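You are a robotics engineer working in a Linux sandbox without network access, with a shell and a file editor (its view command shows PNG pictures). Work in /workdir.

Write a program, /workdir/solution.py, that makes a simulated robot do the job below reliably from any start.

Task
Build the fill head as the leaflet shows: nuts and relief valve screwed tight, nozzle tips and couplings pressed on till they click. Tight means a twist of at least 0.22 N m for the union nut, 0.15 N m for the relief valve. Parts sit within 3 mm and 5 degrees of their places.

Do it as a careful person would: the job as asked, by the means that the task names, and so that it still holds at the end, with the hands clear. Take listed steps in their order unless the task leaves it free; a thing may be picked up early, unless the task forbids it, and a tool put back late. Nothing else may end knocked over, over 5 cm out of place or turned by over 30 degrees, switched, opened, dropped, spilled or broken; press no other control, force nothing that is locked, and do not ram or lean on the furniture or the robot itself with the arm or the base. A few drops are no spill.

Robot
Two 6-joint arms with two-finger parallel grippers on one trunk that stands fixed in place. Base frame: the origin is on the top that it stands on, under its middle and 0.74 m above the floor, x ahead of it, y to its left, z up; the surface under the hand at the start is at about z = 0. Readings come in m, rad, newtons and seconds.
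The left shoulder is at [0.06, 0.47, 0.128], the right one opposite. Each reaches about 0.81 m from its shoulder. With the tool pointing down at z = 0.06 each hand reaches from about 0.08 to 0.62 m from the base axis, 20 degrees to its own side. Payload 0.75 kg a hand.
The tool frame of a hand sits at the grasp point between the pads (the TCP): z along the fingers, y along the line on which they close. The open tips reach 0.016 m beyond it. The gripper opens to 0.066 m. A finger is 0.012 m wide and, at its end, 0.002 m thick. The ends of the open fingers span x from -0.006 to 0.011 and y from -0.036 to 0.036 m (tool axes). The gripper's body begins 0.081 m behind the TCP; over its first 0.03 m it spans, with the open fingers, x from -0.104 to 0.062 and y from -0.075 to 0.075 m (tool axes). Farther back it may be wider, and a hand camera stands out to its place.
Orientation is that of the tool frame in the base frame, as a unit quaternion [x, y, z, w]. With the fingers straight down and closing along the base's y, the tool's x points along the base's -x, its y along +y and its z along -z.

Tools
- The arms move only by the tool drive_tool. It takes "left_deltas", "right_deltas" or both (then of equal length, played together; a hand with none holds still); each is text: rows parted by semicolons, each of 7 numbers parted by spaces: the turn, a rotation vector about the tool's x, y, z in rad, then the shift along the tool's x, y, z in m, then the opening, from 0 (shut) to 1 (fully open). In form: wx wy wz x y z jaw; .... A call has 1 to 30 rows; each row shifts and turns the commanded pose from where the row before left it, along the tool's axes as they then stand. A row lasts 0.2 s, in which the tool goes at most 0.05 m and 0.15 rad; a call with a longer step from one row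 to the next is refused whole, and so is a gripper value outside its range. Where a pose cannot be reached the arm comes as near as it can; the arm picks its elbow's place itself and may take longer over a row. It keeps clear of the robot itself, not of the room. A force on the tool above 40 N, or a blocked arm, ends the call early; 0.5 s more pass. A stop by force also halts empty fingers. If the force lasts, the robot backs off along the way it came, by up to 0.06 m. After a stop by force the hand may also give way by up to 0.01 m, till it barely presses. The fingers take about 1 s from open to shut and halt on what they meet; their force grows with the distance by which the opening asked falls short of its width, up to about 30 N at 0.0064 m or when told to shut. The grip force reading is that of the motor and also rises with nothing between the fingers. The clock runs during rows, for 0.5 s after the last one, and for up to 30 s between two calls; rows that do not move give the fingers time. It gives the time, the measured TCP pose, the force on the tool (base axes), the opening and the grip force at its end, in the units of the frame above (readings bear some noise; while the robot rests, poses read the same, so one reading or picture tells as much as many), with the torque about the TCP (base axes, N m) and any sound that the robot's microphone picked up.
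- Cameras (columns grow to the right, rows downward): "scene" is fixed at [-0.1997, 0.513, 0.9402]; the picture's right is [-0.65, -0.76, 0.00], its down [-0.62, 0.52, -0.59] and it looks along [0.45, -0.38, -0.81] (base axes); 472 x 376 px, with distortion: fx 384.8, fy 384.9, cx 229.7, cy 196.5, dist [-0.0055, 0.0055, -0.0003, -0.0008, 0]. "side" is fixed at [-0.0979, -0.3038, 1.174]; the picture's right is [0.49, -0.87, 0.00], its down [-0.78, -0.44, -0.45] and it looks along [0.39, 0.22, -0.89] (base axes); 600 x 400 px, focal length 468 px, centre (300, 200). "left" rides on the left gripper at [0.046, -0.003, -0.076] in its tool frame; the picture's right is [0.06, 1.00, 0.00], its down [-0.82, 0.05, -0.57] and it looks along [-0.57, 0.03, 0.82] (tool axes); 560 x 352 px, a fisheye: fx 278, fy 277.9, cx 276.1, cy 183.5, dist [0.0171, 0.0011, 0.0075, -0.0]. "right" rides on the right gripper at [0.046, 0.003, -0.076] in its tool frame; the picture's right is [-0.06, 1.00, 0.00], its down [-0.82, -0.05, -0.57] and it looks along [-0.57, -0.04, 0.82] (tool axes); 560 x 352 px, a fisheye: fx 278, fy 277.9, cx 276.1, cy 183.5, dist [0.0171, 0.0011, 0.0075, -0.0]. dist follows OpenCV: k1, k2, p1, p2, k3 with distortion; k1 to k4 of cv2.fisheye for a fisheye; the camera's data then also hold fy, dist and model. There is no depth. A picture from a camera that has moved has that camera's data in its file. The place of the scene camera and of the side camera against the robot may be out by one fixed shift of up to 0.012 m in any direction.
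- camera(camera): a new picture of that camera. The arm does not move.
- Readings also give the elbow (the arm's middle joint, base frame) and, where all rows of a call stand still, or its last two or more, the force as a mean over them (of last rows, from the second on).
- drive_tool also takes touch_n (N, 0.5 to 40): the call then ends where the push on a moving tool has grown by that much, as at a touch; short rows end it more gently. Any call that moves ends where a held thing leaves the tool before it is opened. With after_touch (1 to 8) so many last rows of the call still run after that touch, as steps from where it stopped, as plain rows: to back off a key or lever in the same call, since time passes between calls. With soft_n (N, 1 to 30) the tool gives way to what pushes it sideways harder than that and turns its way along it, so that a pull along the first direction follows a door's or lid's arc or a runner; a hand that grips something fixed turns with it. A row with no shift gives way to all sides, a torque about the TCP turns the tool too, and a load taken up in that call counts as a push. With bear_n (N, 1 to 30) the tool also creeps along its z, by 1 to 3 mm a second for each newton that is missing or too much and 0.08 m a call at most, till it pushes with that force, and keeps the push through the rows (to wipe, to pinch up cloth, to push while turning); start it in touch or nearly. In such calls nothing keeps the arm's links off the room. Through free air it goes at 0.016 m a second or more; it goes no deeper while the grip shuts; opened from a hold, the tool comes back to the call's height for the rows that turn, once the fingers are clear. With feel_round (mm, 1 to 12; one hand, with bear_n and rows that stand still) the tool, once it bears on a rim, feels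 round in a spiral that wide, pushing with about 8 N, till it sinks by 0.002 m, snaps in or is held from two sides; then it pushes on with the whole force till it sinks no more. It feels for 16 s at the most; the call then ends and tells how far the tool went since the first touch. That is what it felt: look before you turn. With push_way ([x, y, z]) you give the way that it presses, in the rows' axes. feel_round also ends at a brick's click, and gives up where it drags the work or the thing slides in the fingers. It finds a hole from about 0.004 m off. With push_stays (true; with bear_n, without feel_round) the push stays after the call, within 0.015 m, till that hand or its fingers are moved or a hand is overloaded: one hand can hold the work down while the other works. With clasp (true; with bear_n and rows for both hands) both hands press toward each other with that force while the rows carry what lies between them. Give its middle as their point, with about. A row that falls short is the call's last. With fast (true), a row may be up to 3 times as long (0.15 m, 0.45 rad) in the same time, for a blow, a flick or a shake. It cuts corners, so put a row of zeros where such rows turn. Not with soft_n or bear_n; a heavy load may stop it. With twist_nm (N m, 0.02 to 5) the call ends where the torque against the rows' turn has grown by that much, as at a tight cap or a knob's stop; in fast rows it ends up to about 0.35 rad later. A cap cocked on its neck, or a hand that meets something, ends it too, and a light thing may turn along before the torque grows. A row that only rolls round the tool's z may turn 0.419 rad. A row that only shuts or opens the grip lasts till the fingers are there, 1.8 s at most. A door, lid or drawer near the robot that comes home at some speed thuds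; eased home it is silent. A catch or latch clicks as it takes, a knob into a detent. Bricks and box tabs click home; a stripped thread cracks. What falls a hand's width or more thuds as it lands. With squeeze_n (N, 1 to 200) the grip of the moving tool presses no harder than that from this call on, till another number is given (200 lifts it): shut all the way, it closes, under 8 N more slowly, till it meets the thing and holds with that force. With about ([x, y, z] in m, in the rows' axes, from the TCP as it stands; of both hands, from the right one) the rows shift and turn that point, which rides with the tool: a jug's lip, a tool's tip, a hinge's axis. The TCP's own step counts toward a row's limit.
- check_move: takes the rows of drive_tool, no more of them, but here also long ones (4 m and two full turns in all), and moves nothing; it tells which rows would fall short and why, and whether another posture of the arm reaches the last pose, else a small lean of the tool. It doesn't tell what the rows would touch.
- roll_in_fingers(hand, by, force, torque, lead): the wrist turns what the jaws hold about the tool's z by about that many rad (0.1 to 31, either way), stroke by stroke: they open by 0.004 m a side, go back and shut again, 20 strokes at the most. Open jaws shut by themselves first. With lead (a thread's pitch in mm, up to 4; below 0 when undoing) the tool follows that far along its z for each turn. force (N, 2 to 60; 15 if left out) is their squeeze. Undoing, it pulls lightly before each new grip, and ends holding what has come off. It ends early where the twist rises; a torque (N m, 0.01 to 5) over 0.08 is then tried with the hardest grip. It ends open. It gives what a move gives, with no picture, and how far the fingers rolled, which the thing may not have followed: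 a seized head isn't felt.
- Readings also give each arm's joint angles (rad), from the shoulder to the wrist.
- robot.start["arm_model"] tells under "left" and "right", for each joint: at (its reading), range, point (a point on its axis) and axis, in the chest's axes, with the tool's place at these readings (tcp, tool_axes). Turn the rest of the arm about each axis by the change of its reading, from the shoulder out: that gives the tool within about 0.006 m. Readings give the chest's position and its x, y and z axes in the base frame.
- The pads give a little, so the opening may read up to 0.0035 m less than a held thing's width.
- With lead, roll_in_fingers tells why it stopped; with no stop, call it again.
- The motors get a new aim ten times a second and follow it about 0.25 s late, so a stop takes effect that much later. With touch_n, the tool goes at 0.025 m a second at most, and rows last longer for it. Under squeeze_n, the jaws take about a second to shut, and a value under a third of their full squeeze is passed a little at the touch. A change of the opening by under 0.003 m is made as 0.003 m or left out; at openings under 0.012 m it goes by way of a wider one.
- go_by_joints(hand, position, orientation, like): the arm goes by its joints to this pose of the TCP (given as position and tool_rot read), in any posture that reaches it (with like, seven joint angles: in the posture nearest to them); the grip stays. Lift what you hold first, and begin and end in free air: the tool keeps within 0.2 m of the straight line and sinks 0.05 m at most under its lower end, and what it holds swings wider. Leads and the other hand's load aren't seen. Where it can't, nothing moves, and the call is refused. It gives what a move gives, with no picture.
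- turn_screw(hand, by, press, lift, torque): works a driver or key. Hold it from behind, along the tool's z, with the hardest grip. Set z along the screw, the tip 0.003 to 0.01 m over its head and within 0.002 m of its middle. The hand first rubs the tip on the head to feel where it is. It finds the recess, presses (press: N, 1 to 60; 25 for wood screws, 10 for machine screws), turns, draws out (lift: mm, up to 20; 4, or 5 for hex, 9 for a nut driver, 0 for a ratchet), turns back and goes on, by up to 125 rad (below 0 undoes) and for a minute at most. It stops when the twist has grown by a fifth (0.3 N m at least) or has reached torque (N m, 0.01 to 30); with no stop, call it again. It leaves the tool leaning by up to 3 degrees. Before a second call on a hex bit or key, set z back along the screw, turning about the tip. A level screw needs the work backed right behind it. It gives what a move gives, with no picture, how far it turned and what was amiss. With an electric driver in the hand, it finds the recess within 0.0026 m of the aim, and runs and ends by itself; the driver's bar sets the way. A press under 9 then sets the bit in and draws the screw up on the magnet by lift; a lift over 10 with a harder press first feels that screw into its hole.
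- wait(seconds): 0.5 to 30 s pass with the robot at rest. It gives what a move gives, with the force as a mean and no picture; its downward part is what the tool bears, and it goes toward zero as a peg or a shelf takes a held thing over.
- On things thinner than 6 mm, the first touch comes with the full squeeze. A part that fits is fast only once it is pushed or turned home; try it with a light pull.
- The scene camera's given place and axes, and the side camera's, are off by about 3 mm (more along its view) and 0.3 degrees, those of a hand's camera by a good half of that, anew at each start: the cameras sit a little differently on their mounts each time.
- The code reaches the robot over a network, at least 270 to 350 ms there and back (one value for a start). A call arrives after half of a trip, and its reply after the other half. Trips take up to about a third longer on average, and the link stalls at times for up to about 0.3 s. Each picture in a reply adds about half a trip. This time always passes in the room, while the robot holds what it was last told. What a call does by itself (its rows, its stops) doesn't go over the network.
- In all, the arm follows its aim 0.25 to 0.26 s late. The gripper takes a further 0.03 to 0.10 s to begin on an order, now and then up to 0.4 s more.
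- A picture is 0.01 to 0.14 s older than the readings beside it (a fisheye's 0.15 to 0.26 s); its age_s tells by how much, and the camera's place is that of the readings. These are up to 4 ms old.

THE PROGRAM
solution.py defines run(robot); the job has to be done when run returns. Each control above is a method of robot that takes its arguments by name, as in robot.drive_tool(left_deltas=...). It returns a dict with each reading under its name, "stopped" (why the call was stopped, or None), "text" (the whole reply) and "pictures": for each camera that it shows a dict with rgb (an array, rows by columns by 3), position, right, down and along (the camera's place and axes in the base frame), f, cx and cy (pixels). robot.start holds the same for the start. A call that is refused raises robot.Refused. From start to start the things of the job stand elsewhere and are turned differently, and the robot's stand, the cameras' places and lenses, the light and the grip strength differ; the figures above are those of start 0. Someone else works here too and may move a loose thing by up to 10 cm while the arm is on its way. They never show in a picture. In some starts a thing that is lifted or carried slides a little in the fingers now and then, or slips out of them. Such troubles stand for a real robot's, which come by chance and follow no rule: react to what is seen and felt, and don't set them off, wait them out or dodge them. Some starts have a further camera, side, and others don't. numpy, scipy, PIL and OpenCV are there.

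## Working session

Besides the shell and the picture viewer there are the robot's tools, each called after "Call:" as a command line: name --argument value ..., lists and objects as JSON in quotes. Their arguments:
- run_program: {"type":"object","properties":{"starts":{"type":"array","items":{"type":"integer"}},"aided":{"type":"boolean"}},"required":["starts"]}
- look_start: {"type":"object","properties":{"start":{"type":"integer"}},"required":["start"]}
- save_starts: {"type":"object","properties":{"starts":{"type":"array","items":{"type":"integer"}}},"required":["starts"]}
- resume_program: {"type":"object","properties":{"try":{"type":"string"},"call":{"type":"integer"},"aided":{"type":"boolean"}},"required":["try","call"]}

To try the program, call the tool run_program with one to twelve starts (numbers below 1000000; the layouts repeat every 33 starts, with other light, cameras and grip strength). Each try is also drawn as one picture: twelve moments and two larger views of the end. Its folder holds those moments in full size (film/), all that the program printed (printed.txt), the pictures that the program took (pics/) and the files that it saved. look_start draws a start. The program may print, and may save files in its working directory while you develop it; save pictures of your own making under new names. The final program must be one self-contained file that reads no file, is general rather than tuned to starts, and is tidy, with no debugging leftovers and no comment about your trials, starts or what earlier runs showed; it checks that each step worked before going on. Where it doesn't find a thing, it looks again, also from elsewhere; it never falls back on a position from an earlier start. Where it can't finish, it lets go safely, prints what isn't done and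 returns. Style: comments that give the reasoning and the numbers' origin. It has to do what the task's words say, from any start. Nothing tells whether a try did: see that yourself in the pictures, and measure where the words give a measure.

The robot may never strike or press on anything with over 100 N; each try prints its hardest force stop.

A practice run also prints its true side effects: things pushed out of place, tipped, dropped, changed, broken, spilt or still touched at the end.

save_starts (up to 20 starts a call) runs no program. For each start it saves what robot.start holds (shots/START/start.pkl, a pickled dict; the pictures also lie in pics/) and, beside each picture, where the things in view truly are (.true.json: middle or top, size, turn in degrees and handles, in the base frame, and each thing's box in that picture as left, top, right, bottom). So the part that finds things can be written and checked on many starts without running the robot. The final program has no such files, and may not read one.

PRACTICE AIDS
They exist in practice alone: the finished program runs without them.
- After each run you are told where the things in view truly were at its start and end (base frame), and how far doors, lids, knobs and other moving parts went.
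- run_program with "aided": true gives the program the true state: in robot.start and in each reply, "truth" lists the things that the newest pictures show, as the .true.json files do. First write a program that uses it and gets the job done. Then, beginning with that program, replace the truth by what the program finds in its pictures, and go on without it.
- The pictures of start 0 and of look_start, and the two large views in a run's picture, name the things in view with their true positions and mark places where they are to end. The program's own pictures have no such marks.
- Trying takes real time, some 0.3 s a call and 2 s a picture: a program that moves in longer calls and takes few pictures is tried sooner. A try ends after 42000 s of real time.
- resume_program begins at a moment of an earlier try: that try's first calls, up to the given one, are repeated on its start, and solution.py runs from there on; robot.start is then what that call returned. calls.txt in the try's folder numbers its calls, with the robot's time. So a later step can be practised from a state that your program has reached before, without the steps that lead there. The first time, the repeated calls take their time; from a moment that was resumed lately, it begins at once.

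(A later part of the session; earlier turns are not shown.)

```bash
cd /workdir; cat src/35_plan.py src/50_cell.py
```

```text
# --------------------------------------------------------------------------
# Finding things: the pictures are laid over each other in a plan of the table.
# --------------------------------------------------------------------------

class Plan:
    """The table from above, at the height of the parts' middles, averaged over the views."""

    STEP, HEIGHT = 2 * MM, 14 * MM

    def __init__(self, views, known, low=(-0.08, -0.74), high=(0.72, 0.64)):
        self.low = np.array(low)
        x, y = np.meshgrid(*(np.arange(a, b, self.STEP) for a, b in zip(low, high)), indexing="ij")
        self.points = np.stack([x, y, 0 * x + self.HEIGHT], -1)
        total = np.zeros(x.shape + (5,))
        for view in views:
            hidden = view.cover([piece for body in known for piece in body.pieces()])
            uv = view.pixels(self.points)
            # Views from straight above have the least parallax.
            weight = unit(view.pose[:3, 3] - self.points)[..., 2] ** 6 * view.shows(uv, view.free > hidden)
            layers = np.dstack([view.rgb, view.foreign(), np.ones(hidden.shape)]).astype(np.float32)
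            total += weight[..., None] * np.dstack([sample(layers[..., :4], uv), np.ones(x.shape)])
        self.seen = total[..., 4] > 0.03
        mean = total / (total[..., 4:] + 1e-6)
        self.rgb, foreign = mean[..., :3], mean[..., 3]
        # Glare pales the table; what is not table stands out from that.
        glare = cv2.medianBlur(np.uint8(255 * np.minimum(foreign, 0.6) * self.seen), 51) / 255
        self.taken = self.seen & (foreign > 0.55 + 0.4 * glare)

    def cells(self, points):
        return np.clip(np.round((points[..., :2] - self.low) / self.STEP), 0, np.array(self.seen.shape) - 1).astype(np.int32)

    def relief(self, bodies):
        """The height of the highest of these bodies over each cell."""
        heights = np.zeros(self.seen.shape, np.float32)
        for piece in sorted((piece for body in bodies for piece in body.pieces()), key=lambda piece: piece[:, 2].max()):
            cv2.fillConvexPoly(heights, cv2.convexHull(self.cells(piece[:, :2])[:, ::-1].copy()), float(piece[:, 2].max()))
        return heights

    def blobs(self, least):
        """The masks of the things in the plan, less their parts that are narrower than least."""
        holes, _ = label(~self.taken)
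        solid = self.taken | (np.bincount(holes.ravel())[holes] * self.STEP ** 2 < 900 * MM ** 2)
        disc = cv2.getStructuringElement(cv2.MORPH_ELLIPSE, (round(least / self.STEP) | 1,) * 2)
        labels, count = label(cv2.morphologyEx(np.uint8(solid), cv2.MORPH_OPEN, disc, borderValue=0))
        return [blob for k in range(count) if (blob := labels == k + 1).sum() * self.STEP ** 2 > 130 * MM ** 2]

    def strike(self, pose, length, width):
        """Leave a rectangle out of the further search."""
        inside = (abs(apply(invert(pose), self.points)[..., :2]) < np.array([length, width]) / 2 + self.STEP).all(-1)
        self.seen[inside] = self.taken[inside] = False

    def rectangle(self, blob):
        """The pose (x along its length) and the sides of the least rectangle round a blob."""
        corners = cv2.boxPoints(cv2.minAreaRect(np.float32(self.points[blob][:, :2])))
        short, long = sorted(corners[[1, 3]] - corners[0], key=norm)
        return frame(rot_z(heading(long)), np.r_[corners.mean(0), 0]), norm(long), norm(short)

    def hue(self, blob):
        """The name of a blob's colour, judged against the table round it."""
        table = np.median(self.rgb[binary_dilation(blob, iterations=12) & self.seen & ~self.taken], 0)
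        colour = np.median(self.rgb[binary_erosion(blob)], 0)
        red, _, blue = np.log((colour + 8) / (colour[1] + 8)) - np.log((table + 8) / (table[1] + 8)) - [0.23, 0, 0.13]
        return "blue" if blue - red > 0.45 else "grey" if red - blue < 0.45 else "brass" if red < -0.55 * blue else "orange"

    def apart(self, blob):
        """Whether bare table is seen round most of a blob."""
        ring = binary_dilation(np.pad(blob, 4), iterations=4) & ~binary_dilation(np.pad(blob, 4))
        return np.pad(self.seen & ~self.taken, 4)[ring].mean() > 0.4

    def guesses(self, blob, kind):
        """The resting poses of this kind of part, with how well each one's outline matches the blob."""
        points = self.points[blob][:, :2]
        centre = points.mean(0)
        cells = tuple(np.clip(np.round((points - centre) / self.STEP).astype(int) + 40, 0, 80).T)
        for rest in kind.rests:
            for yaw in np.arange(0, 6.28, np.pi / 12) if np.sin(rest) > 0.1 else [0]:
                template, offset = silhouette(kind, rest, yaw)
                shared = template[cells].sum()
                yield shared / (template.sum() + len(points) - shared), kind.resting(rest, yaw, centre - offset)


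@lru_cache(None)
def silhouette(kind, rest, yaw):
    """A part from above in the plan's cells, centred, and its centre's offset from the part's middle."""
    def draw(middle):
        fine = np.zeros((324, 324), np.float32)
        for piece in Body(kind, kind.resting(rest, yaw, middle)).pieces():
            cv2.fillConvexPoly(fine, cv2.convexHull(np.int32(np.round(piece[:, 1::-1] * 4 / Plan.STEP + 161.5))), 1)
        return fine
    offset = (np.argwhere(draw(np.zeros(2))).mean(0) - 161.5) * Plan.STEP / 4
    return cv2.resize(draw(-offset), (81, 81), interpolation=cv2.INTER_AREA), offset


def best_views(views, point, count):
    """The views that show this point from nearest and most steeply, the best one first."""
    def worth(view):
        sight = view.pose[:3, 3] - point
        ring = circle_edge(point, 20 * MM, ANY, 8)[:, :3]
        return view.shows(view.pixels(ring)).mean() ** 3 * unit(sight)[2] ** 2 / norm(sight)
    return sorted(views, key=worth, reverse=True)[:count]


def clarity(body, views, others, shift=2.5 * MM):
    """How clearly, from 0 to 1, the views show a body about where it is thought to be. They also correct its pose."""
    middle, covariance, found, expected = body.middle(), body.doubt(shift), 0, 0
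    near = [other for other in others if other is not body and other.distance(middle[None])[0] < 0.12]
    for view in best_views(views, middle, 5):
        # Away from the manifold, a picture's own pose is out by a millimetre or so.
        fit = Fit(view, invert(view.pose) @ body.pose, covariance + spread(*[3e-3] * 3, *[1 * MM] * 3),
                  unhidden(body.edges, body.pose, near))
        found, expected = found + fit.quality * fit.count, expected + fit.count
        if fit.matched >= 10 and fit.share > 0.5:
            twist, covariance = fit.correct(covariance)
            body.pose = body.pose @ from_twist(twist)
    return found / (expected + 20)


def shade_of(part, views):
    """A part's brightness against the rest of the picture, which is mostly table."""
    axis = apply(part.pose, np.linspace(0.1, 0.6, 6)[:, None] * part.shape.length * Z)
    return np.median([sample(view.rgb, view.pixels(axis)).mean(1) / np.median(view.rgb[view.free > 0].mean(1))
                      for view in best_views(views, part.middle(), 5)])


def identify(plan, blob, kinds, views, others):
    """The parts of these kinds, in resting poses, that a blob may be; each with its clarity."""
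    hue = plan.hue(blob)
    guesses = sorted(((match, kind, pose) for kind in kinds if kind.hue == hue for match, pose in plan.guesses(blob, kind)),
                     key=lambda guess: -guess[0])
    parts = []
    for match, kind, pose in guesses:
        if match < max(0.4, guesses[0][0] - 0.15) or len(parts) == 5:
            break
        if not any(kind is other.shape and pose[:3, 2] @ other.pose[:3, 2] > 0.92 for other in parts):
            parts.append(Part(kind, pose))
    return [(clarity(part, views, others), part) for part in parts]


@lru_cache(None)
def sketches(kind, lying):
    """48 of a part's edge samples, counted from its middle, for eyes in its x-z plane every 15 degrees from its axis."""
    middle = kind.length / 2 * Z
    found = [kind.edges(middle + 0.3 * rot_y(angle) @ Z, lying) for angle in np.linspace(0.02, np.pi - 0.02, 13)]
    return np.float32([moved_edges(frame(at=-middle), edges[np.linspace(0, len(edges) - 1, 48).astype(int)]) for edges in found])


class Rummage:
    """The search for a part that has fallen against or onto other things, so that it has no blob of its own.

    Thousands of poses in which it could rest are judged by their edges; the best are varied and judged again.
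    """

    def __init__(self, plan, views, known, flat):
        self.plan, self.views, self.known, self.flat = plan, views, known, flat
        self.relief, self.rng = plan.relief(known), np.random.default_rng(0)
        labels, _ = label(binary_erosion(plan.taken & ~binary_dilation(self.relief > 0, iterations=3)))
        # What is larger than a heap of parts, or runs out of the plan, is the floor beyond the table.
        small = np.bincount(labels.ravel()) * plan.STEP ** 2 < 0.006
        small[np.r_[labels[1], labels[-2], labels[:, 1], labels[:, -2]]] = False
        spots = binary_dilation(small[labels], iterations=5) | binary_dilation(plan.relief(flat) > 0, iterations=12)
        spots = plan.points[spots & (self.relief < 0.1)]
        tiles = np.floor(spots[:, :2] / 0.08)
        self.tiles = [spots[(tiles == tile).all(1)] for tile in np.unique(tiles, axis=0)]

    def settle(self, kind, rest, draws):
        """The middles and axes of parts, drawn as (x, y, yaw), that have sunk as low as the relief lets them."""
        tipping = 7 * kind.length * np.linspace(-1, 1, 15) if np.sin(rest) > 0.1 else np.zeros(1)
        sine, cosine = np.sin(rest + tipping)[:, None], np.cos(rest + tipping)[:, None]
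        radius, height = (kind.rings - [0, kind.length / 2]).T
        way = np.c_[np.cos(draws[:, 2]), np.sin(draws[:, 2])]
        cells = self.plan.cells(draws[:, None, None, :2] + way[:, None, None] * (height * sine + radius * cosine)[..., None])
        levels = (self.relief[cells[..., 0], cells[..., 1]] - height * cosine + radius * sine).max(2)
        lowest = levels.argmin(1)
        return np.c_[draws[:, :2], levels.min(1)], np.c_[way * sine[lowest], cosine[lowest]]

    def unexplained(self, view):
        """The pixels that show neither a known thing nor the outline of one of the flat ones."""
        mask = view.cover([piece for body in self.known if body not in self.flat for piece in body.pieces()])
        for body in self.flat:
            mask |= cv2.morphologyEx(view.cover(body.pieces()), cv2.MORPH_GRADIENT, np.ones((3, 3), np.uint8))
        return view.free > cv2.dilate(mask, np.ones((7, 7), np.uint8))

    @staticmethod
    def glance(view, mask, edges, middles, axes, blur):
        """How strongly a blurred picture shows the edges of each of these poses."""
        sight = unit(view.pose[:3, 3] - middles)
        across = unit(np.cross(axes, sight))
        turns = np.float32(np.stack([np.cross(across, axes), across, axes], 1))
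        edges = edges[np.round(np.arccos((sight * axes).sum(1).clip(-1, 1)) * 12 / np.pi).astype(int)]
        inner, outer = (view.pixels((edges[..., :3] + side * blur * MM * edges[..., 6:9]) @ turns + middles[:, None]) for side in (-1, 1))
        image = cv2.GaussianBlur(view.rgb, (0, 0), 0.7 * blur)
        step = Fit.strength(sample(image, inner) - sample(image, outer), edges[..., 9:])
        return np.where(view.shows(outer, mask), np.tanh(step / 20), 0.15).mean(1)

    def best_in(self, spots, kind, rest):
        lying, views = bool(np.sin(rest) > 0.1), best_views(self.views, spots.mean(0), 3)
        masks, count = [self.unexplained(view) for view in views], 100 + len(spots) * (1 + int(50 * kind.length) * lying)
        draws = np.c_[self.rng.choice(spots, count)[:, :2], self.rng.uniform(-np.pi, np.pi, count)]
        for blur in (3, 2, 1.3, 1):
            middles, axes = self.settle(kind, rest, draws)
            score = np.mean([self.glance(*each, sketches(kind, lying), middles, axes, blur) for each in zip(views, masks)], 0)
            best = np.argsort(-score)[:20]
            draws = np.repeat(draws[best], 30, 0) + self.rng.normal(0, blur * MM, (600, 3)) * [0.7, 0.7, 1.5 / kind.length]
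            draws[::4, 2] += np.pi
        return score[best[0]], Part(kind, along(axes[best[0]], middles[best[0]] - axes[best[0]] * kind.length / 2))

    def find(self, kind):
        """The likeliest parts of this kind, each with its clarity."""
        found = [self.best_in(spots, kind, rest) for spots in self.tiles for rest in {0, *kind.rests}]
        # The best of so many poses looks fair by chance, so it has to be clearer than a part with a blob of its own.
        return [((score + clarity(part, self.views, self.known)) / 2 - 0.1, part)
                for score, part in sorted(found, key=lambda each: -each[0])[:8]]
# --------------------------------------------------------------------------
# The work cell: what stands where, and looking at it.
# --------------------------------------------------------------------------

# The line of sight (tool axes) through the middle of the picture's part above the fingers.
SIGHT = unit(np.array([-0.3, 0, 0.95]))
# The tallest loose things, the tubes in their rack, stay below this.
UNSEEN_HEIGHT = 135 * MM
# A thing is there if it shows with this clarity; the bare table gives about half of it.
CLEAR = 0.3


def table_tint(view):
    """The tint of the bare table, which fills most of a picture taken from high up."""
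    tint = view.tint()[(view.free > 0) & (view.rgb[..., 1] > 40)]
    tint = tint[tint[:, 1] > -0.1]
    return np.median(tint[tint[:, 0] > np.percentile(tint[:, 0], 90) - 0.1], 0)


class Cell:
    def __init__(self, robot):
        self.robot = robot
        self.arms = [Arm(robot, "left"), Arm(robot, "right")]
        self.manifold = None
        self.plate, self.parts, self.rack, self.seats = [], [], [], leaflet_steps()
        # Until the table has been surveyed, tubes may stand anywhere and the leaflet anywhere behind.
        self.floor, self.rng = UNSEEN_HEIGHT, np.random.default_rng(0)
        self.leaflet = [Body(Box((0, -550, 0), (10, 550, 270)), frame(at=0.5 * X))]

    def bodies(self, without=()):
        stand = [Body(shape, frame(at=(arm.shoulder + arm.state[arm.BASE]) * [1, 1, 0]))
                 for arm in self.arms for shape in (ARM_BASE, BASE_BOX)]
        return [b for b in [Body(POLE, frame())] + stand + self.plate + self.rack + self.leaflet + self.parts
                if b not in without]

    def other(self, arm):
        return self.arms[arm is self.arms[0]]

    def space(self, arm, without=()):
        upper, fore, _, tool = self.other(arm).links(self.other(arm).q)
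        limbs = [Body(shape, pose) for shape, pose in zip(LIMBS, (upper, fore, tool))]
        return Space(self.bodies([arm.held, *without]) + limbs, self.floor)

    def travel(self, arm, goal):
        arm.above = None
        load = arm.held and Hull(apply(arm.grip, arm.held.shape.skin))
        path = self.space(arm).route(arm, goal, max(arm.width, arm.jaw * FULL_OPENING), load, self.rng)
        if not arm.follow(path):
            raise Trouble("stopped on the way: " + arm.reply["stopped"])

    def viewpoint(self, arm, target, azimuth, tilt, distance):
        """The joints at which the hand camera has the target in the free part of its picture."""
        turn = tool_turn(azimuth, tilt)
        return arm.joints_for(frame(turn, target - turn @ (distance * SIGHT + arm.given_mount[:3, 3])), False)

    # ---- the manifold, and the arms' errors

    def find_manifold(self, view):
        """Its place in a plan of the picture: a grey rectangle of its size with table beside it."""
        step = 4 * MM
        x, y = np.meshgrid(np.arange(0.1, 0.48, step), np.arange(-0.45, 0.45, step), indexing="ij")
        uv = view.pixels(np.stack([x, y, 0 * x + PLATE_TOP], -1))
        grey = sample(view.foreign().astype(np.float32), uv) * (sample(view.rgb, uv)[..., 0] > 55)
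        vote = ((2 * grey - 1) * view.shows(uv)).astype(np.float32)
        size = np.round((PLATE.high - PLATE.low)[1::-1] / step).astype(int)
        inner, outer = (cv2.boxFilter(vote, -1, tuple(size + k), normalize=False) for k in (0, 12))
        score = (2 * inner - outer) / size.prod()
        best = np.unravel_index(score.argmax(), score.shape)
        return frame(at=(x[best], y[best], 0)) if score[best] > 0.85 else None

    def landmarks(self, arm):
        """The edges of the manifold and of the tubes that stand in it, as far as nothing hides them."""
        if arm.held:
            arm.held.pose = arm.tool() @ arm.grip
        near = [b for b in self.bodies(self.plate[:6] + self.leaflet) if norm(b.pose[:2, 3] - self.manifold[:2, 3]) < 0.3]
        sources = [unhidden(manifold_edges, self.manifold, near)]
        for seat in self.seats:
            if seat.kind is TUBE and seat.part:
                sources.append(unhidden(lambda eye, at=seat.place: moved_edges(frame(at=at), TUBE.edges(eye - at)[::2]),
                                        self.manifold, [body for body in near if body is not seat.part] + self.plate[:1]))
        return lambda eye: np.vstack([source(eye) for source in sources])

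    def sight_manifold(self, arm, view=None):
        """Take a picture and correct the arm's model by where the manifold shows in it."""
        view = view or arm.look()
        sensitivity = arm.sensitivity(self.manifold)
        covariance = sensitivity @ arm.covariance @ sensitivity.T + spread(*[3e-4] * 3, *[0.1 * MM] * 3)
        fit = Fit(view, invert(view.pose) @ self.manifold, covariance, self.landmarks(arm))
        view.fixed = fit.matched >= 25 and fit.share > 0.6 and fit.surprise() < 5
        if view.fixed:
            arm.learn(sensitivity, fit)
            view.pose, view.mount = arm.tool() @ arm.mount(), arm.mount()
        view.fit = fit
        return view

    def sight_loose(self, arm, part, shift):
        """Find a part near where it is thought to rest. Its known height also corrects the arm's model."""
        view = self.sight_manifold(arm)
        near = [body for body in self.bodies([part]) if body.distance(part.middle()[None])[0] < 0.12]

        def fit_of(guess):
            sensitivity = arm.sensitivity(guess.pose)
            covariance = sensitivity @ arm.covariance @ sensitivity.T + guess.doubt(shift)
            return Fit(view, invert(view.pose) @ guess.pose, covariance, unhidden(guess.edges, guess.pose, near))

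        # Only from close by does a nut's wide hole tell its foot from its top for sure.
        fit = fit_of(part)
        if part.shape is NUT and (reverse := fit_of(part.turned_over())).quality > max(fit.quality + 0.1, 0.5):
            part.pose = view.pose @ reverse.pose
            raise Trouble("the " + part.shape.name + " lies the other way round")
        if fit.matched < 10 or fit.quality < CLEAR:
            part.state = "lost"
            raise Trouble("the " + part.shape.name + " is not where it was")
        arm.learn(arm.sensitivity(part.pose), fit)
        part.pose = arm.tool() @ arm.mount() @ fit.pose

    def place_manifold(self, pose):
        self.manifold = pose
        pieces = [(PLATE, 0 * Z), (BRACKETS, 0 * Z), *((PORT, place) for place in PORT_PLACES),
                  (POST, BEER_PLACE), (STUD, STUD_PLACE), (POST, GAS_PLACE)]
        self.plate = [Body(shape, shifted(pose, place)) for shape, place in pieces]

    def calibrate(self, arm):
        """Look at the manifold from high up in postures that differ as much as they can."""
        rng, space, first = self.rng, self.space(arm), self.manifold is None
        if first:
            # The manifold is put where the first picture has it; the base's place takes up the error.
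            arm.covariance[arm.BASE, arm.BASE] += spread(0.03, 0.03, 0)
        postures = []
        while len(postures) < 60:
            target = (0.3 * X if first else self.manifold[:3, 3]) + [0, rng.uniform(-0.05, 0.15) * arm.sign, PLATE_TOP]
            q = self.viewpoint(arm, target, rng.uniform(-np.pi, np.pi), rng.uniform(-0.7, 0.7), rng.uniform(0.2, 0.34))
            if q is not None and abs(q[5]) < 2.2 and abs(q[3]) < 1.3 and space.gaps(arm, q, FULL_OPENING).min() >= space.FAR:
                postures.append(q)
        postures.sort(key=lambda q: -(arm.forward(q) @ arm.given_mount)[2, 3] + 0.3 * arm.forward(q)[2, 2])
        done, tints, mounted = [], [], False
        while len(done) < 7:
            if len(postures) < 44:
                raise Trouble("the " + arm.side + " hand's camera doesn't make out the manifold")
            q = postures.pop(0)
            self.travel(arm, q)
            view = arm.look()
            mounted = mounted or arm.learn_mount(view)
            tints.append(table_tint(view))
            arm.table_tint = view.table_tint = np.median(tints, 0)
            if self.manifold is None and (pose := self.find_manifold(view)) is not None:
                self.place_manifold(pose)
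            if self.manifold is not None and self.sight_manifold(arm, view).fixed:
                done.append(q)
                postures.sort(key=lambda p: -norm((p - np.array(done)) * [2, 1, 1, 1, 1, 0.4]).min())
        # Put the room's origin back where the robot has its own, as well as the arms so far tell.
        calibrated = [arm] if first else self.arms
        error = np.mean([each.state[each.BASE] for each in calibrated], 0) * [1, 1, 0]
        for each in calibrated:
            each.state[each.BASE] -= error
        self.place_manifold(shifted(self.manifold, -error))

    def park(self, arm):
        q = arm.joints_for(frame(tool_turn(0.5 * arm.sign, 0), (0.3, 0.6 * arm.sign, 0.27)))
        if abs(q - arm.q).max() > 0.1:
            self.travel(arm, q)

    # ---- the loose things

    def survey_postures(self, arm, scatter):
        """High over the arm's half of the table, with the camera turned all ways."""
        stations, space = [(0.24, 0.20), (0.38, 0.16), (0.42, 0.36), (0.41, 0.56), (0.28, 0.62), (0.28, 0.40)], self.space(arm)
        for k, (x, y) in enumerate(stations):
            at = np.array([x, y * arm.sign, 0.23]) + scatter * self.rng.uniform(-1, 1, 3) * [0.05, 0.1, 0]
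            for roll in np.array([-2.1, 0, 2.1])[::(-1) ** k] + scatter * self.rng.uniform(-0.7, 0.7):
                for tilt in (-0.15, 0, 0.15):
                    q = arm.joints_for(frame(tool_turn(heading(at - arm.shoulder) + roll, tilt), at))
                    if q is not None and space.gaps(arm, q, FULL_OPENING).min() > 20 * MM:
                        yield q
                        break

    def missing(self):
        """The kinds of part of which fewer are known than the leaflet needs."""
        return list(Counter(seat.kind for seat in self.seats) - Counter(part.shape for part in self.parts))

    def survey(self):
        """Look the table over; while parts are missing, again from other places, and heeding fainter signs."""
        for arm in self.arms:
            self.park(arm)
        views, self.floor = [], UNSEEN_HEIGHT
        try:
            for attempt, least in enumerate((0.44, 0.37, CLEAR)):
                for arm in self.arms:
                    arm.jaw = 1.0
                    for q in self.survey_postures(arm, attempt > 0):
                        self.travel(arm, q)
                        views.append(self.sight_manifold(arm))
                    self.park(arm)
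                self.take_stock(views, least)
                if not self.missing():
                    break
        finally:
            self.floor = 0.0

    def take_stock(self, views, least):
        """Keep what is still seen in its place, and look for the rest where the table isn't bare."""
        self.rack = [rack for rack in self.rack if clarity(rack, views, self.bodies(), 1.5 * MM) > CLEAR]
        self.parts = [part for part in self.parts if part.state == "fitted"
                      or part.state == "loose" and clarity(part, views, self.bodies(), 1.5 * MM) > CLEAR]
        known = self.bodies(self.leaflet)
        plan, found = Plan(views, known), []
        # The rack is the narrowest thing that is wider than a bell.
        for blob in plan.blobs(55 * MM):
            pose, length, width = plan.rectangle(blob)
            if 0.39 < length < 0.48 and 0.5 < pose[0, 3] < 0.8 and width > 0.08:
                turn = rot_z((heading(pose[:3, 1]) + np.pi / 2) % np.pi - np.pi / 2)
                foot = frame(turn, pose[:3, 3] - turn[:, 0] * width / 2)
                self.leaflet = [Body(LEAFLET_FOOT, foot), Body(LEAFLET, foot @ frame(rot_y(LEAFLET_LEAN)))]
                plan.strike(pose, length, width)
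            elif abs(length - 0.195) < 0.02 and abs(width - 0.067) < 0.015 and plan.apart(blob):
                self.rack = [Rack(pose)]
                clarity(self.rack[0], views, known, 3 * MM)
                plan.strike(pose, length, width)
        for blob in plan.blobs(6 * MM):
            if plan.rectangle(blob)[1] < 0.13 and plan.apart(blob):
                found += identify(plan, blob, self.missing(), views, known)
        for rack, place in product(self.rack, RACK_PLACES):
            tube = Part(TUBE, frame(at=apply(rack.pose, place)))
            found.append((clarity(tube, views, known + self.rack, 1 * MM), tube))
        self.admit(found, views, 0.44)
        for kind in self.missing():
            found += Rummage(plan, views, self.bodies(), self.plate[:2] + self.rack).find(kind)
        self.admit(found, views, least)

    def admit(self, found, views, least):
        """Take in the clearest of these parts, as many as are missing; no two can be in one place."""
        for value, part in sorted(found, key=lambda each: -each[0]):
            vacant = all(min(other.distance(part.middle()[None]), part.distance(other.middle()[None])) > 3 * MM for other in self.parts)
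            reach = min(norm((part.middle() - arm.shoulder)[:2]) for arm in self.arms)
            if value > least and vacant and 0.12 < reach < 0.68 and part.middle()[0] > -0.05 and part.shape in self.missing():
                part.shade = shade_of(part, views)
                self.parts.append(part)
```

```bash
cd /workdir; cat src/60_hands.py src/70_job.py
```

```text
# --------------------------------------------------------------------------
# Taking parts up and setting them down.
# --------------------------------------------------------------------------

FULL_SQUEEZE = 200
# A free hand stays up to 5 mm above its aim. Aimed this far below, it bears with about 12 N.
BEARING = 7.5 * MM


class Hands(Planner):
    def line(self, arm, start, end):
        """The joints along a straight move of the tool; None if some of it is out of reach."""
        move = to_twist(invert(start) @ end)
        count = 1 + int(norm(move[3:]) / (20 * MM) + norm(move[:3]) / 0.2)
        path = [arm.joints_for(start @ from_twist(move * (k + 1) / count)) for k in range(count)]
        return None if any(q is None for q in path) else path

    def glide(self, arm, end, step=12 * MM, **options):
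        path = self.line(arm, arm.tool(arm.aim), end)
        if path is None:
            raise Trouble("out of the " + arm.side + " arm's reach")
        return arm.follow(path, step=step, **options)

    def go_to(self, arm, tool):
        q = arm.joints_for(tool)
        if q is None:
            raise Trouble("out of the " + arm.side + " arm's reach")
        self.park(self.other(arm))
        self.travel(arm, q)
        arm.above = tool

    def open_to(self, arm, opening):
        """Have the fingers open this wide before the next move, and whenever they have to back out."""
        arm.opening, arm.jaw = opening, opening / FULL_OPENING

    def back_out(self, arm):
        """Go straight up to the height from which the hand came down."""
        if not arm.held and arm.width < arm.opening - 2 * MM:
            arm.set_jaw(arm.opening)
        if arm.above is not None:
            above, arm.above, tool = arm.above, None, arm.tool()
            straight = shifted(tool, max(above[2, 3] - tool[2, 3], 0) * Z)
            self.glide(arm, straight if self.line(arm, tool, straight) else above)

    def sight_held(self, arm, view, doubt=0.1):
        """Fit the held part in the picture; the pads leave it free to slide and swing between them.

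        doubt is 1 for a new grip. A small part's distance and lean show only weakly, so a slip
        is believed only if it explains clearly more of the picture.
        """
        kind, camera = arm.held.shape, invert(view.mount)
        fingers = [Body(hull, frame()) for hull in hand_hulls(round(arm.width / MM) + 2)[:2]]
        carry = carry_over(invert(arm.grip) @ frame(at=PAD))
        spreads = doubt ** 2 * spread(0.012, 0.02, 0.012, 1.2 * MM, 0.4 * MM, 1.2 * MM), spread(0.01, 0.15, 0.01, 4 * MM, 0.3 * MM, 4 * MM)
        firm, slid = (Fit(view, camera @ arm.grip, carry @ each @ carry.T,
                          unhidden(kind.edges, arm.grip, fingers, 0.3 * MM), view.lit) for each in spreads)
        if slid.quality > firm.quality + 0.15 and slid.share > 0.4:
            arm.grip = view.mount @ slid.pose
        elif doubt == 1 and firm.share > 0.5:
            arm.grip = view.mount @ firm.pose

    def take(self, part, hold, rise):
        arm, kind, expected = hold.arm, part.shape, part.pose
        self.open_to(arm, hold.opening)
        self.go_to(arm, shifted(hold.tool, rise * Z))
        self.sight_loose(arm, part, 2.5 * MM)
        # The hand follows the part's shift and, if it lies on its side, its turn.
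        waists = [apply(pose, kind.waist * Z) for pose in (expected, part.pose)]
        turn = (heading(part.pose[:3, 2]) - heading(expected[:3, 2])) * (abs(expected[2, 2]) < 0.9)
        tool = frame(rot_z(turn), waists[1]) @ frame(at=-waists[0]) @ hold.tool
        self.glide(arm, shifted(tool, 4 * MM * Z))
        arm.home_in(shifted(tool, 4 * MM * Z), within=0.8 * MM)
        self.glide(arm, tool, free=False)
        arm.set_jaw(0, squeeze_n=FULL_SQUEEZE)
        # The pads give by up to 3.5 mm. A part that is pinched askew may swing round to any width.
        if not (3 * MM if hold.style.share else hold.width - 4.5 * MM) < arm.width < hold.width + 1.5 * MM:
            part.state = "lost"
            raise Trouble("the fingers didn't close on the " + kind.name)
        arm.held, arm.style, part.state = part, hold.style, "held"
        arm.grip = invert(arm.tool()) @ tool @ hold.grip
        arm.grip[1, 3] = hold.grip[1, 3]
        self.glide(arm, shifted(tool, rise * Z))
        self.sight_held(arm, arm.look(), 1)

    def over(self, hold, height):
        """The tool's pose that has the held part at this height over where the hold was to put it."""
        grip = hold.arm.grip
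        swing = Rotation.align_vectors([grip[:3, 2]], [hold.grip[:3, 2]])[0].as_matrix()
        return shifted(hold.tool @ hold.grip, height * Z) @ invert(frame(swing @ hold.grip[:3, :3], grip[:3, 3]))

    def height(self, hold, q=None):
        """How far the held part's foot is over where the hold was to put it."""
        return (hold.arm.tool(q) @ hold.arm.grip - hold.tool @ hold.grip)[2, 3]

    def hover(self, hold, height, aside=0):
        """Bring the held part's foot right over its place, by the manifold in the hand's pictures."""
        arm = hold.arm
        self.glide(arm, shifted(self.over(hold, height), aside))
        for _ in range(3):
            self.sight_held(arm, self.sight_manifold(arm))
            tool = shifted(self.over(hold, height), aside)
            miss = norm(arm.miss(tool, arm.grip[:3, 3])[:2])
            arm.home_in(tool, arm.grip[:3, 3])
            if miss < 1.5 * MM:
                break

    def sink(self, hold, height, aside=0):
        """Go down step by step, till the part's foot is at this height or bears on something."""
        arm, top, free = hold.arm, self.height(hold), max(hold.arm.thrust, 3)
        while (now := self.height(hold)) > height + 1 * MM:
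            # Rims come near the start and the end of the way; between them it is quicker.
            stride = np.clip(min(top - now - 20 * MM, now - height - 20 * MM), 0, 25 * MM)
            aim = max(now - BEARING - stride, height - 0.5 * BEARING)
            if not self.glide(arm, shifted(self.over(hold, aim), aside), step=7 * MM, free=False):
                break
            # Pushed hard against a rim, a part would creep on by sliding between the pads.
            if now - self.height(hold) < (2.5 if arm.thrust > free + 11 else 0.7) * MM:
                break

    def gauge(self, arm, seat):
        """How high a part stands over its seat, by a picture from close by."""
        part, view = seat.part, self.sight_manifold(arm)
        pose = self.seat_pose(seat, self.seat_height(seat))
        near = [b for b in self.bodies([part, *self.plate]) if b.distance(part.middle()[None])[0] < 0.12]
        fit = Fit(view, invert(view.pose) @ pose, spread(0.02, 0.02, 0.01, 0.7 * MM, 0.7 * MM, 3 * MM),
                  unhidden(part.shape.edges, pose, near))
        if fit.share < 0.4:
            raise Trouble("the " + seat.name + " isn't seen on its seat")
        part.pose = view.pose @ fit.pose
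        return self.seat_height(seat)

    def seat_height(self, seat):
        return (seat.part.pose - self.seat_pose(seat))[2, 3]

    def let_go(self, hold, state):
        arm, part = hold.arm, hold.arm.held
        part.pose, part.state, arm.held = arm.tool() @ arm.grip, state, None
        arm.opening = hold.opening
        arm.set_jaw(hold.opening)
        return part

    def lay_down(self, hold, station):
        arm = hold.arm
        self.go_to(arm, self.over(hold, station.rise))
        self.sight_held(arm, self.sight_manifold(arm))
        self.glide(arm, self.over(hold, 4 * MM))
        self.sink(hold, -1 * MM)
        part = self.let_go(hold, "loose")
        self.back_out(arm)
        part.pose = station.pose
        self.sight_loose(arm, part, 4 * MM)

    def insert(self, hold, station):
        """Bring the held part down on its seat, as far as it goes without force."""
        arm, seat = hold.arm, station.seat
        floor = (self.seat_pose(seat) - station.pose)[2, 3]
        self.go_to(arm, self.over(hold, station.rise))
        seat.begun = True
        # The chamfers catch a part from about 1.7 mm off; failing that, places round about are tried.
        for attempt, radius in enumerate([0] * 2 + [1.3 * MM] * 3 + [2.4 * MM] * 5):
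            aside = rot_z(attempt * 2.4) @ X * radius
            self.hover(hold, floor + seat.entry + 5 * MM, aside)
            self.sink(hold, max(floor + seat.rest, 0), aside)
            # It is on if it has come down nearer to where it rests than to where it enters.
            if self.height(hold) < floor + seat.rest + np.clip((seat.entry - seat.rest) / 2, 3 * MM, 5 * MM):
                return
            # Bearing on the rim may have shifted it in the fingers.
            self.glide(arm, self.over(hold, floor + seat.entry + 5 * MM))
            self.sight_held(arm, arm.look(), 1)
        raise Trouble("the " + seat.name + " doesn't go on")

    def put_down(self, hold, station):
        """Leave the held part at a stop."""
        if not station.seat:
            return self.lay_down(hold, station)
        self.insert(hold, station)
        self.let_go(hold, "loose").pose = station.pose
        self.back_out(hold.arm)
# --------------------------------------------------------------------------
# The job.
# --------------------------------------------------------------------------

class Job(Fitter):
    ATTEMPTS = 8

    def get_ready(self):
        for arm in self.arms:
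            arm.synchronise()
        for arm in self.arms:
            self.park(self.other(arm))
            self.calibrate(arm)
        self.survey()

    def bring(self, seat):
        """Bring a part to the seat, planning anew wherever it has been set down on the way."""
        for _ in range(8):
            part, (_, start, take, goal, give) = self.next_leg(seat)
            try:
                self.take(part, take, start.rise)
                if goal.seat is seat:
                    return self.fit(give, goal)
                self.put_down(give, goal)
            except Trouble:
                self.failures[part.shape, take.arm, take.style] += 1
                raise
        raise Trouble("the " + seat.kind.name + " gets no nearer to its seat")

    def fit(self, hold, station):
        arm, seat = hold.arm, station.seat
        arm.clicked = seat.clicked = False
        self.insert(hold, station)
        if seat.pressed:
            self.push(arm, seat, self.over(hold, 0), arm.grip[:3, 3])
        seat.part = self.let_go(hold, "fitted")
        if seat.pressed:    # the pads may have slid down the part, and would hide it
            seat.part.pose = self.seat_pose(seat, seat.rest * (not seat.clicked))
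            self.glide(arm, self.over(hold, 10 * MM))
        self.gauge(arm, seat)
        self.back_out(arm)

    def step(self, seat):
        if not seat.part:
            self.bring(seat)
        if seat.twist:
            self.screw(seat)
        elif seat.pressed and (not seat.clicked or self.seat_height(seat) > 1.5 * MM):
            self.press(seat)
        # Heights are gauged to about 0.5 mm, and the task allows 3 mm.
        if self.seat_height(seat) > 2 * MM:
            raise Trouble("the " + seat.name + " is stuck above its seat")
        seat.part.pose, seat.done = self.seat_pose(seat), True

    def clear_hands(self):
        """Get both hands out of the work and empty, setting down what they hold."""
        for arm in self.arms:
            self.back_out(arm)
            if arm.held:
                style = arm.style if arm.style.share else Style(np.arctan2(arm.grip[0, 2], -arm.grip[2, 2]))
                stops = self.stops(arm.held, Space(self.bodies([arm.held])), [*arm.held.shape.rests, 0])
                stops = (stop for stop in stops if stop.hold(arm, style))
                # A place that has come to nothing is passed over the next time.
                stop = next(islice(stops, self.failures[arm.held], None), None)
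                self.failures[arm.held] += 1
                if not stop:
                    raise Trouble("no place to set the " + arm.held.shape.name + " down")
                self.put_down(stop.hold(arm, style), stop)

    def recover(self, seat):
        """Find out how things stand after a step has gone wrong."""
        self.clear_hands()
        self.parts = [part for part in self.parts if part.state != "lost"]
        if not (seat.begun and (seat.part or seat.kind in self.missing()) and self.inspect(seat)):
            seat.begun = False
            self.survey()

    def assemble(self):
        for seat in self.seats:
            for attempt in range(self.ATTEMPTS):
                try:
                    if attempt:
                        self.recover(seat)
                    self.step(seat)
                    break
                except Trouble as trouble:
                    print(f"{seat.name}: {trouble}")
            else:
                return

    def release(self, arm):
        """With no place to bring a part to, lower it where the hand is till it bears, and let go."""
        if arm.held:
            tool = arm.above = arm.tool()
            lowest = apply(tool @ arm.grip, arm.held.shape.skin)[:, 2].min()
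            hold = Hold(0, arm, arm.style, arm.grip, shifted(tool, -lowest * Z), arm.width, arm.width + 8 * MM)
            self.sink(hold, 0)
            self.let_go(hold, "lost")

    def finish(self):
        for attempt in range(4):
            try:
                for arm in self.arms if attempt > 1 else ():
                    self.release(arm)
                self.clear_hands()
                for arm in self.arms:
                    self.park(arm)
                return
            except Trouble as trouble:
                print(trouble)


def run(robot):
    job = Job(robot)
    try:
        job.get_ready()
        job.assemble()
    except (Trouble, robot.Refused) as trouble:
        print(trouble)
    job.finish()
    left = [seat.name for seat in job.seats if not seat.done]
    print("Not done: " + ", ".join(left) if left else "The fill head is complete.")
```

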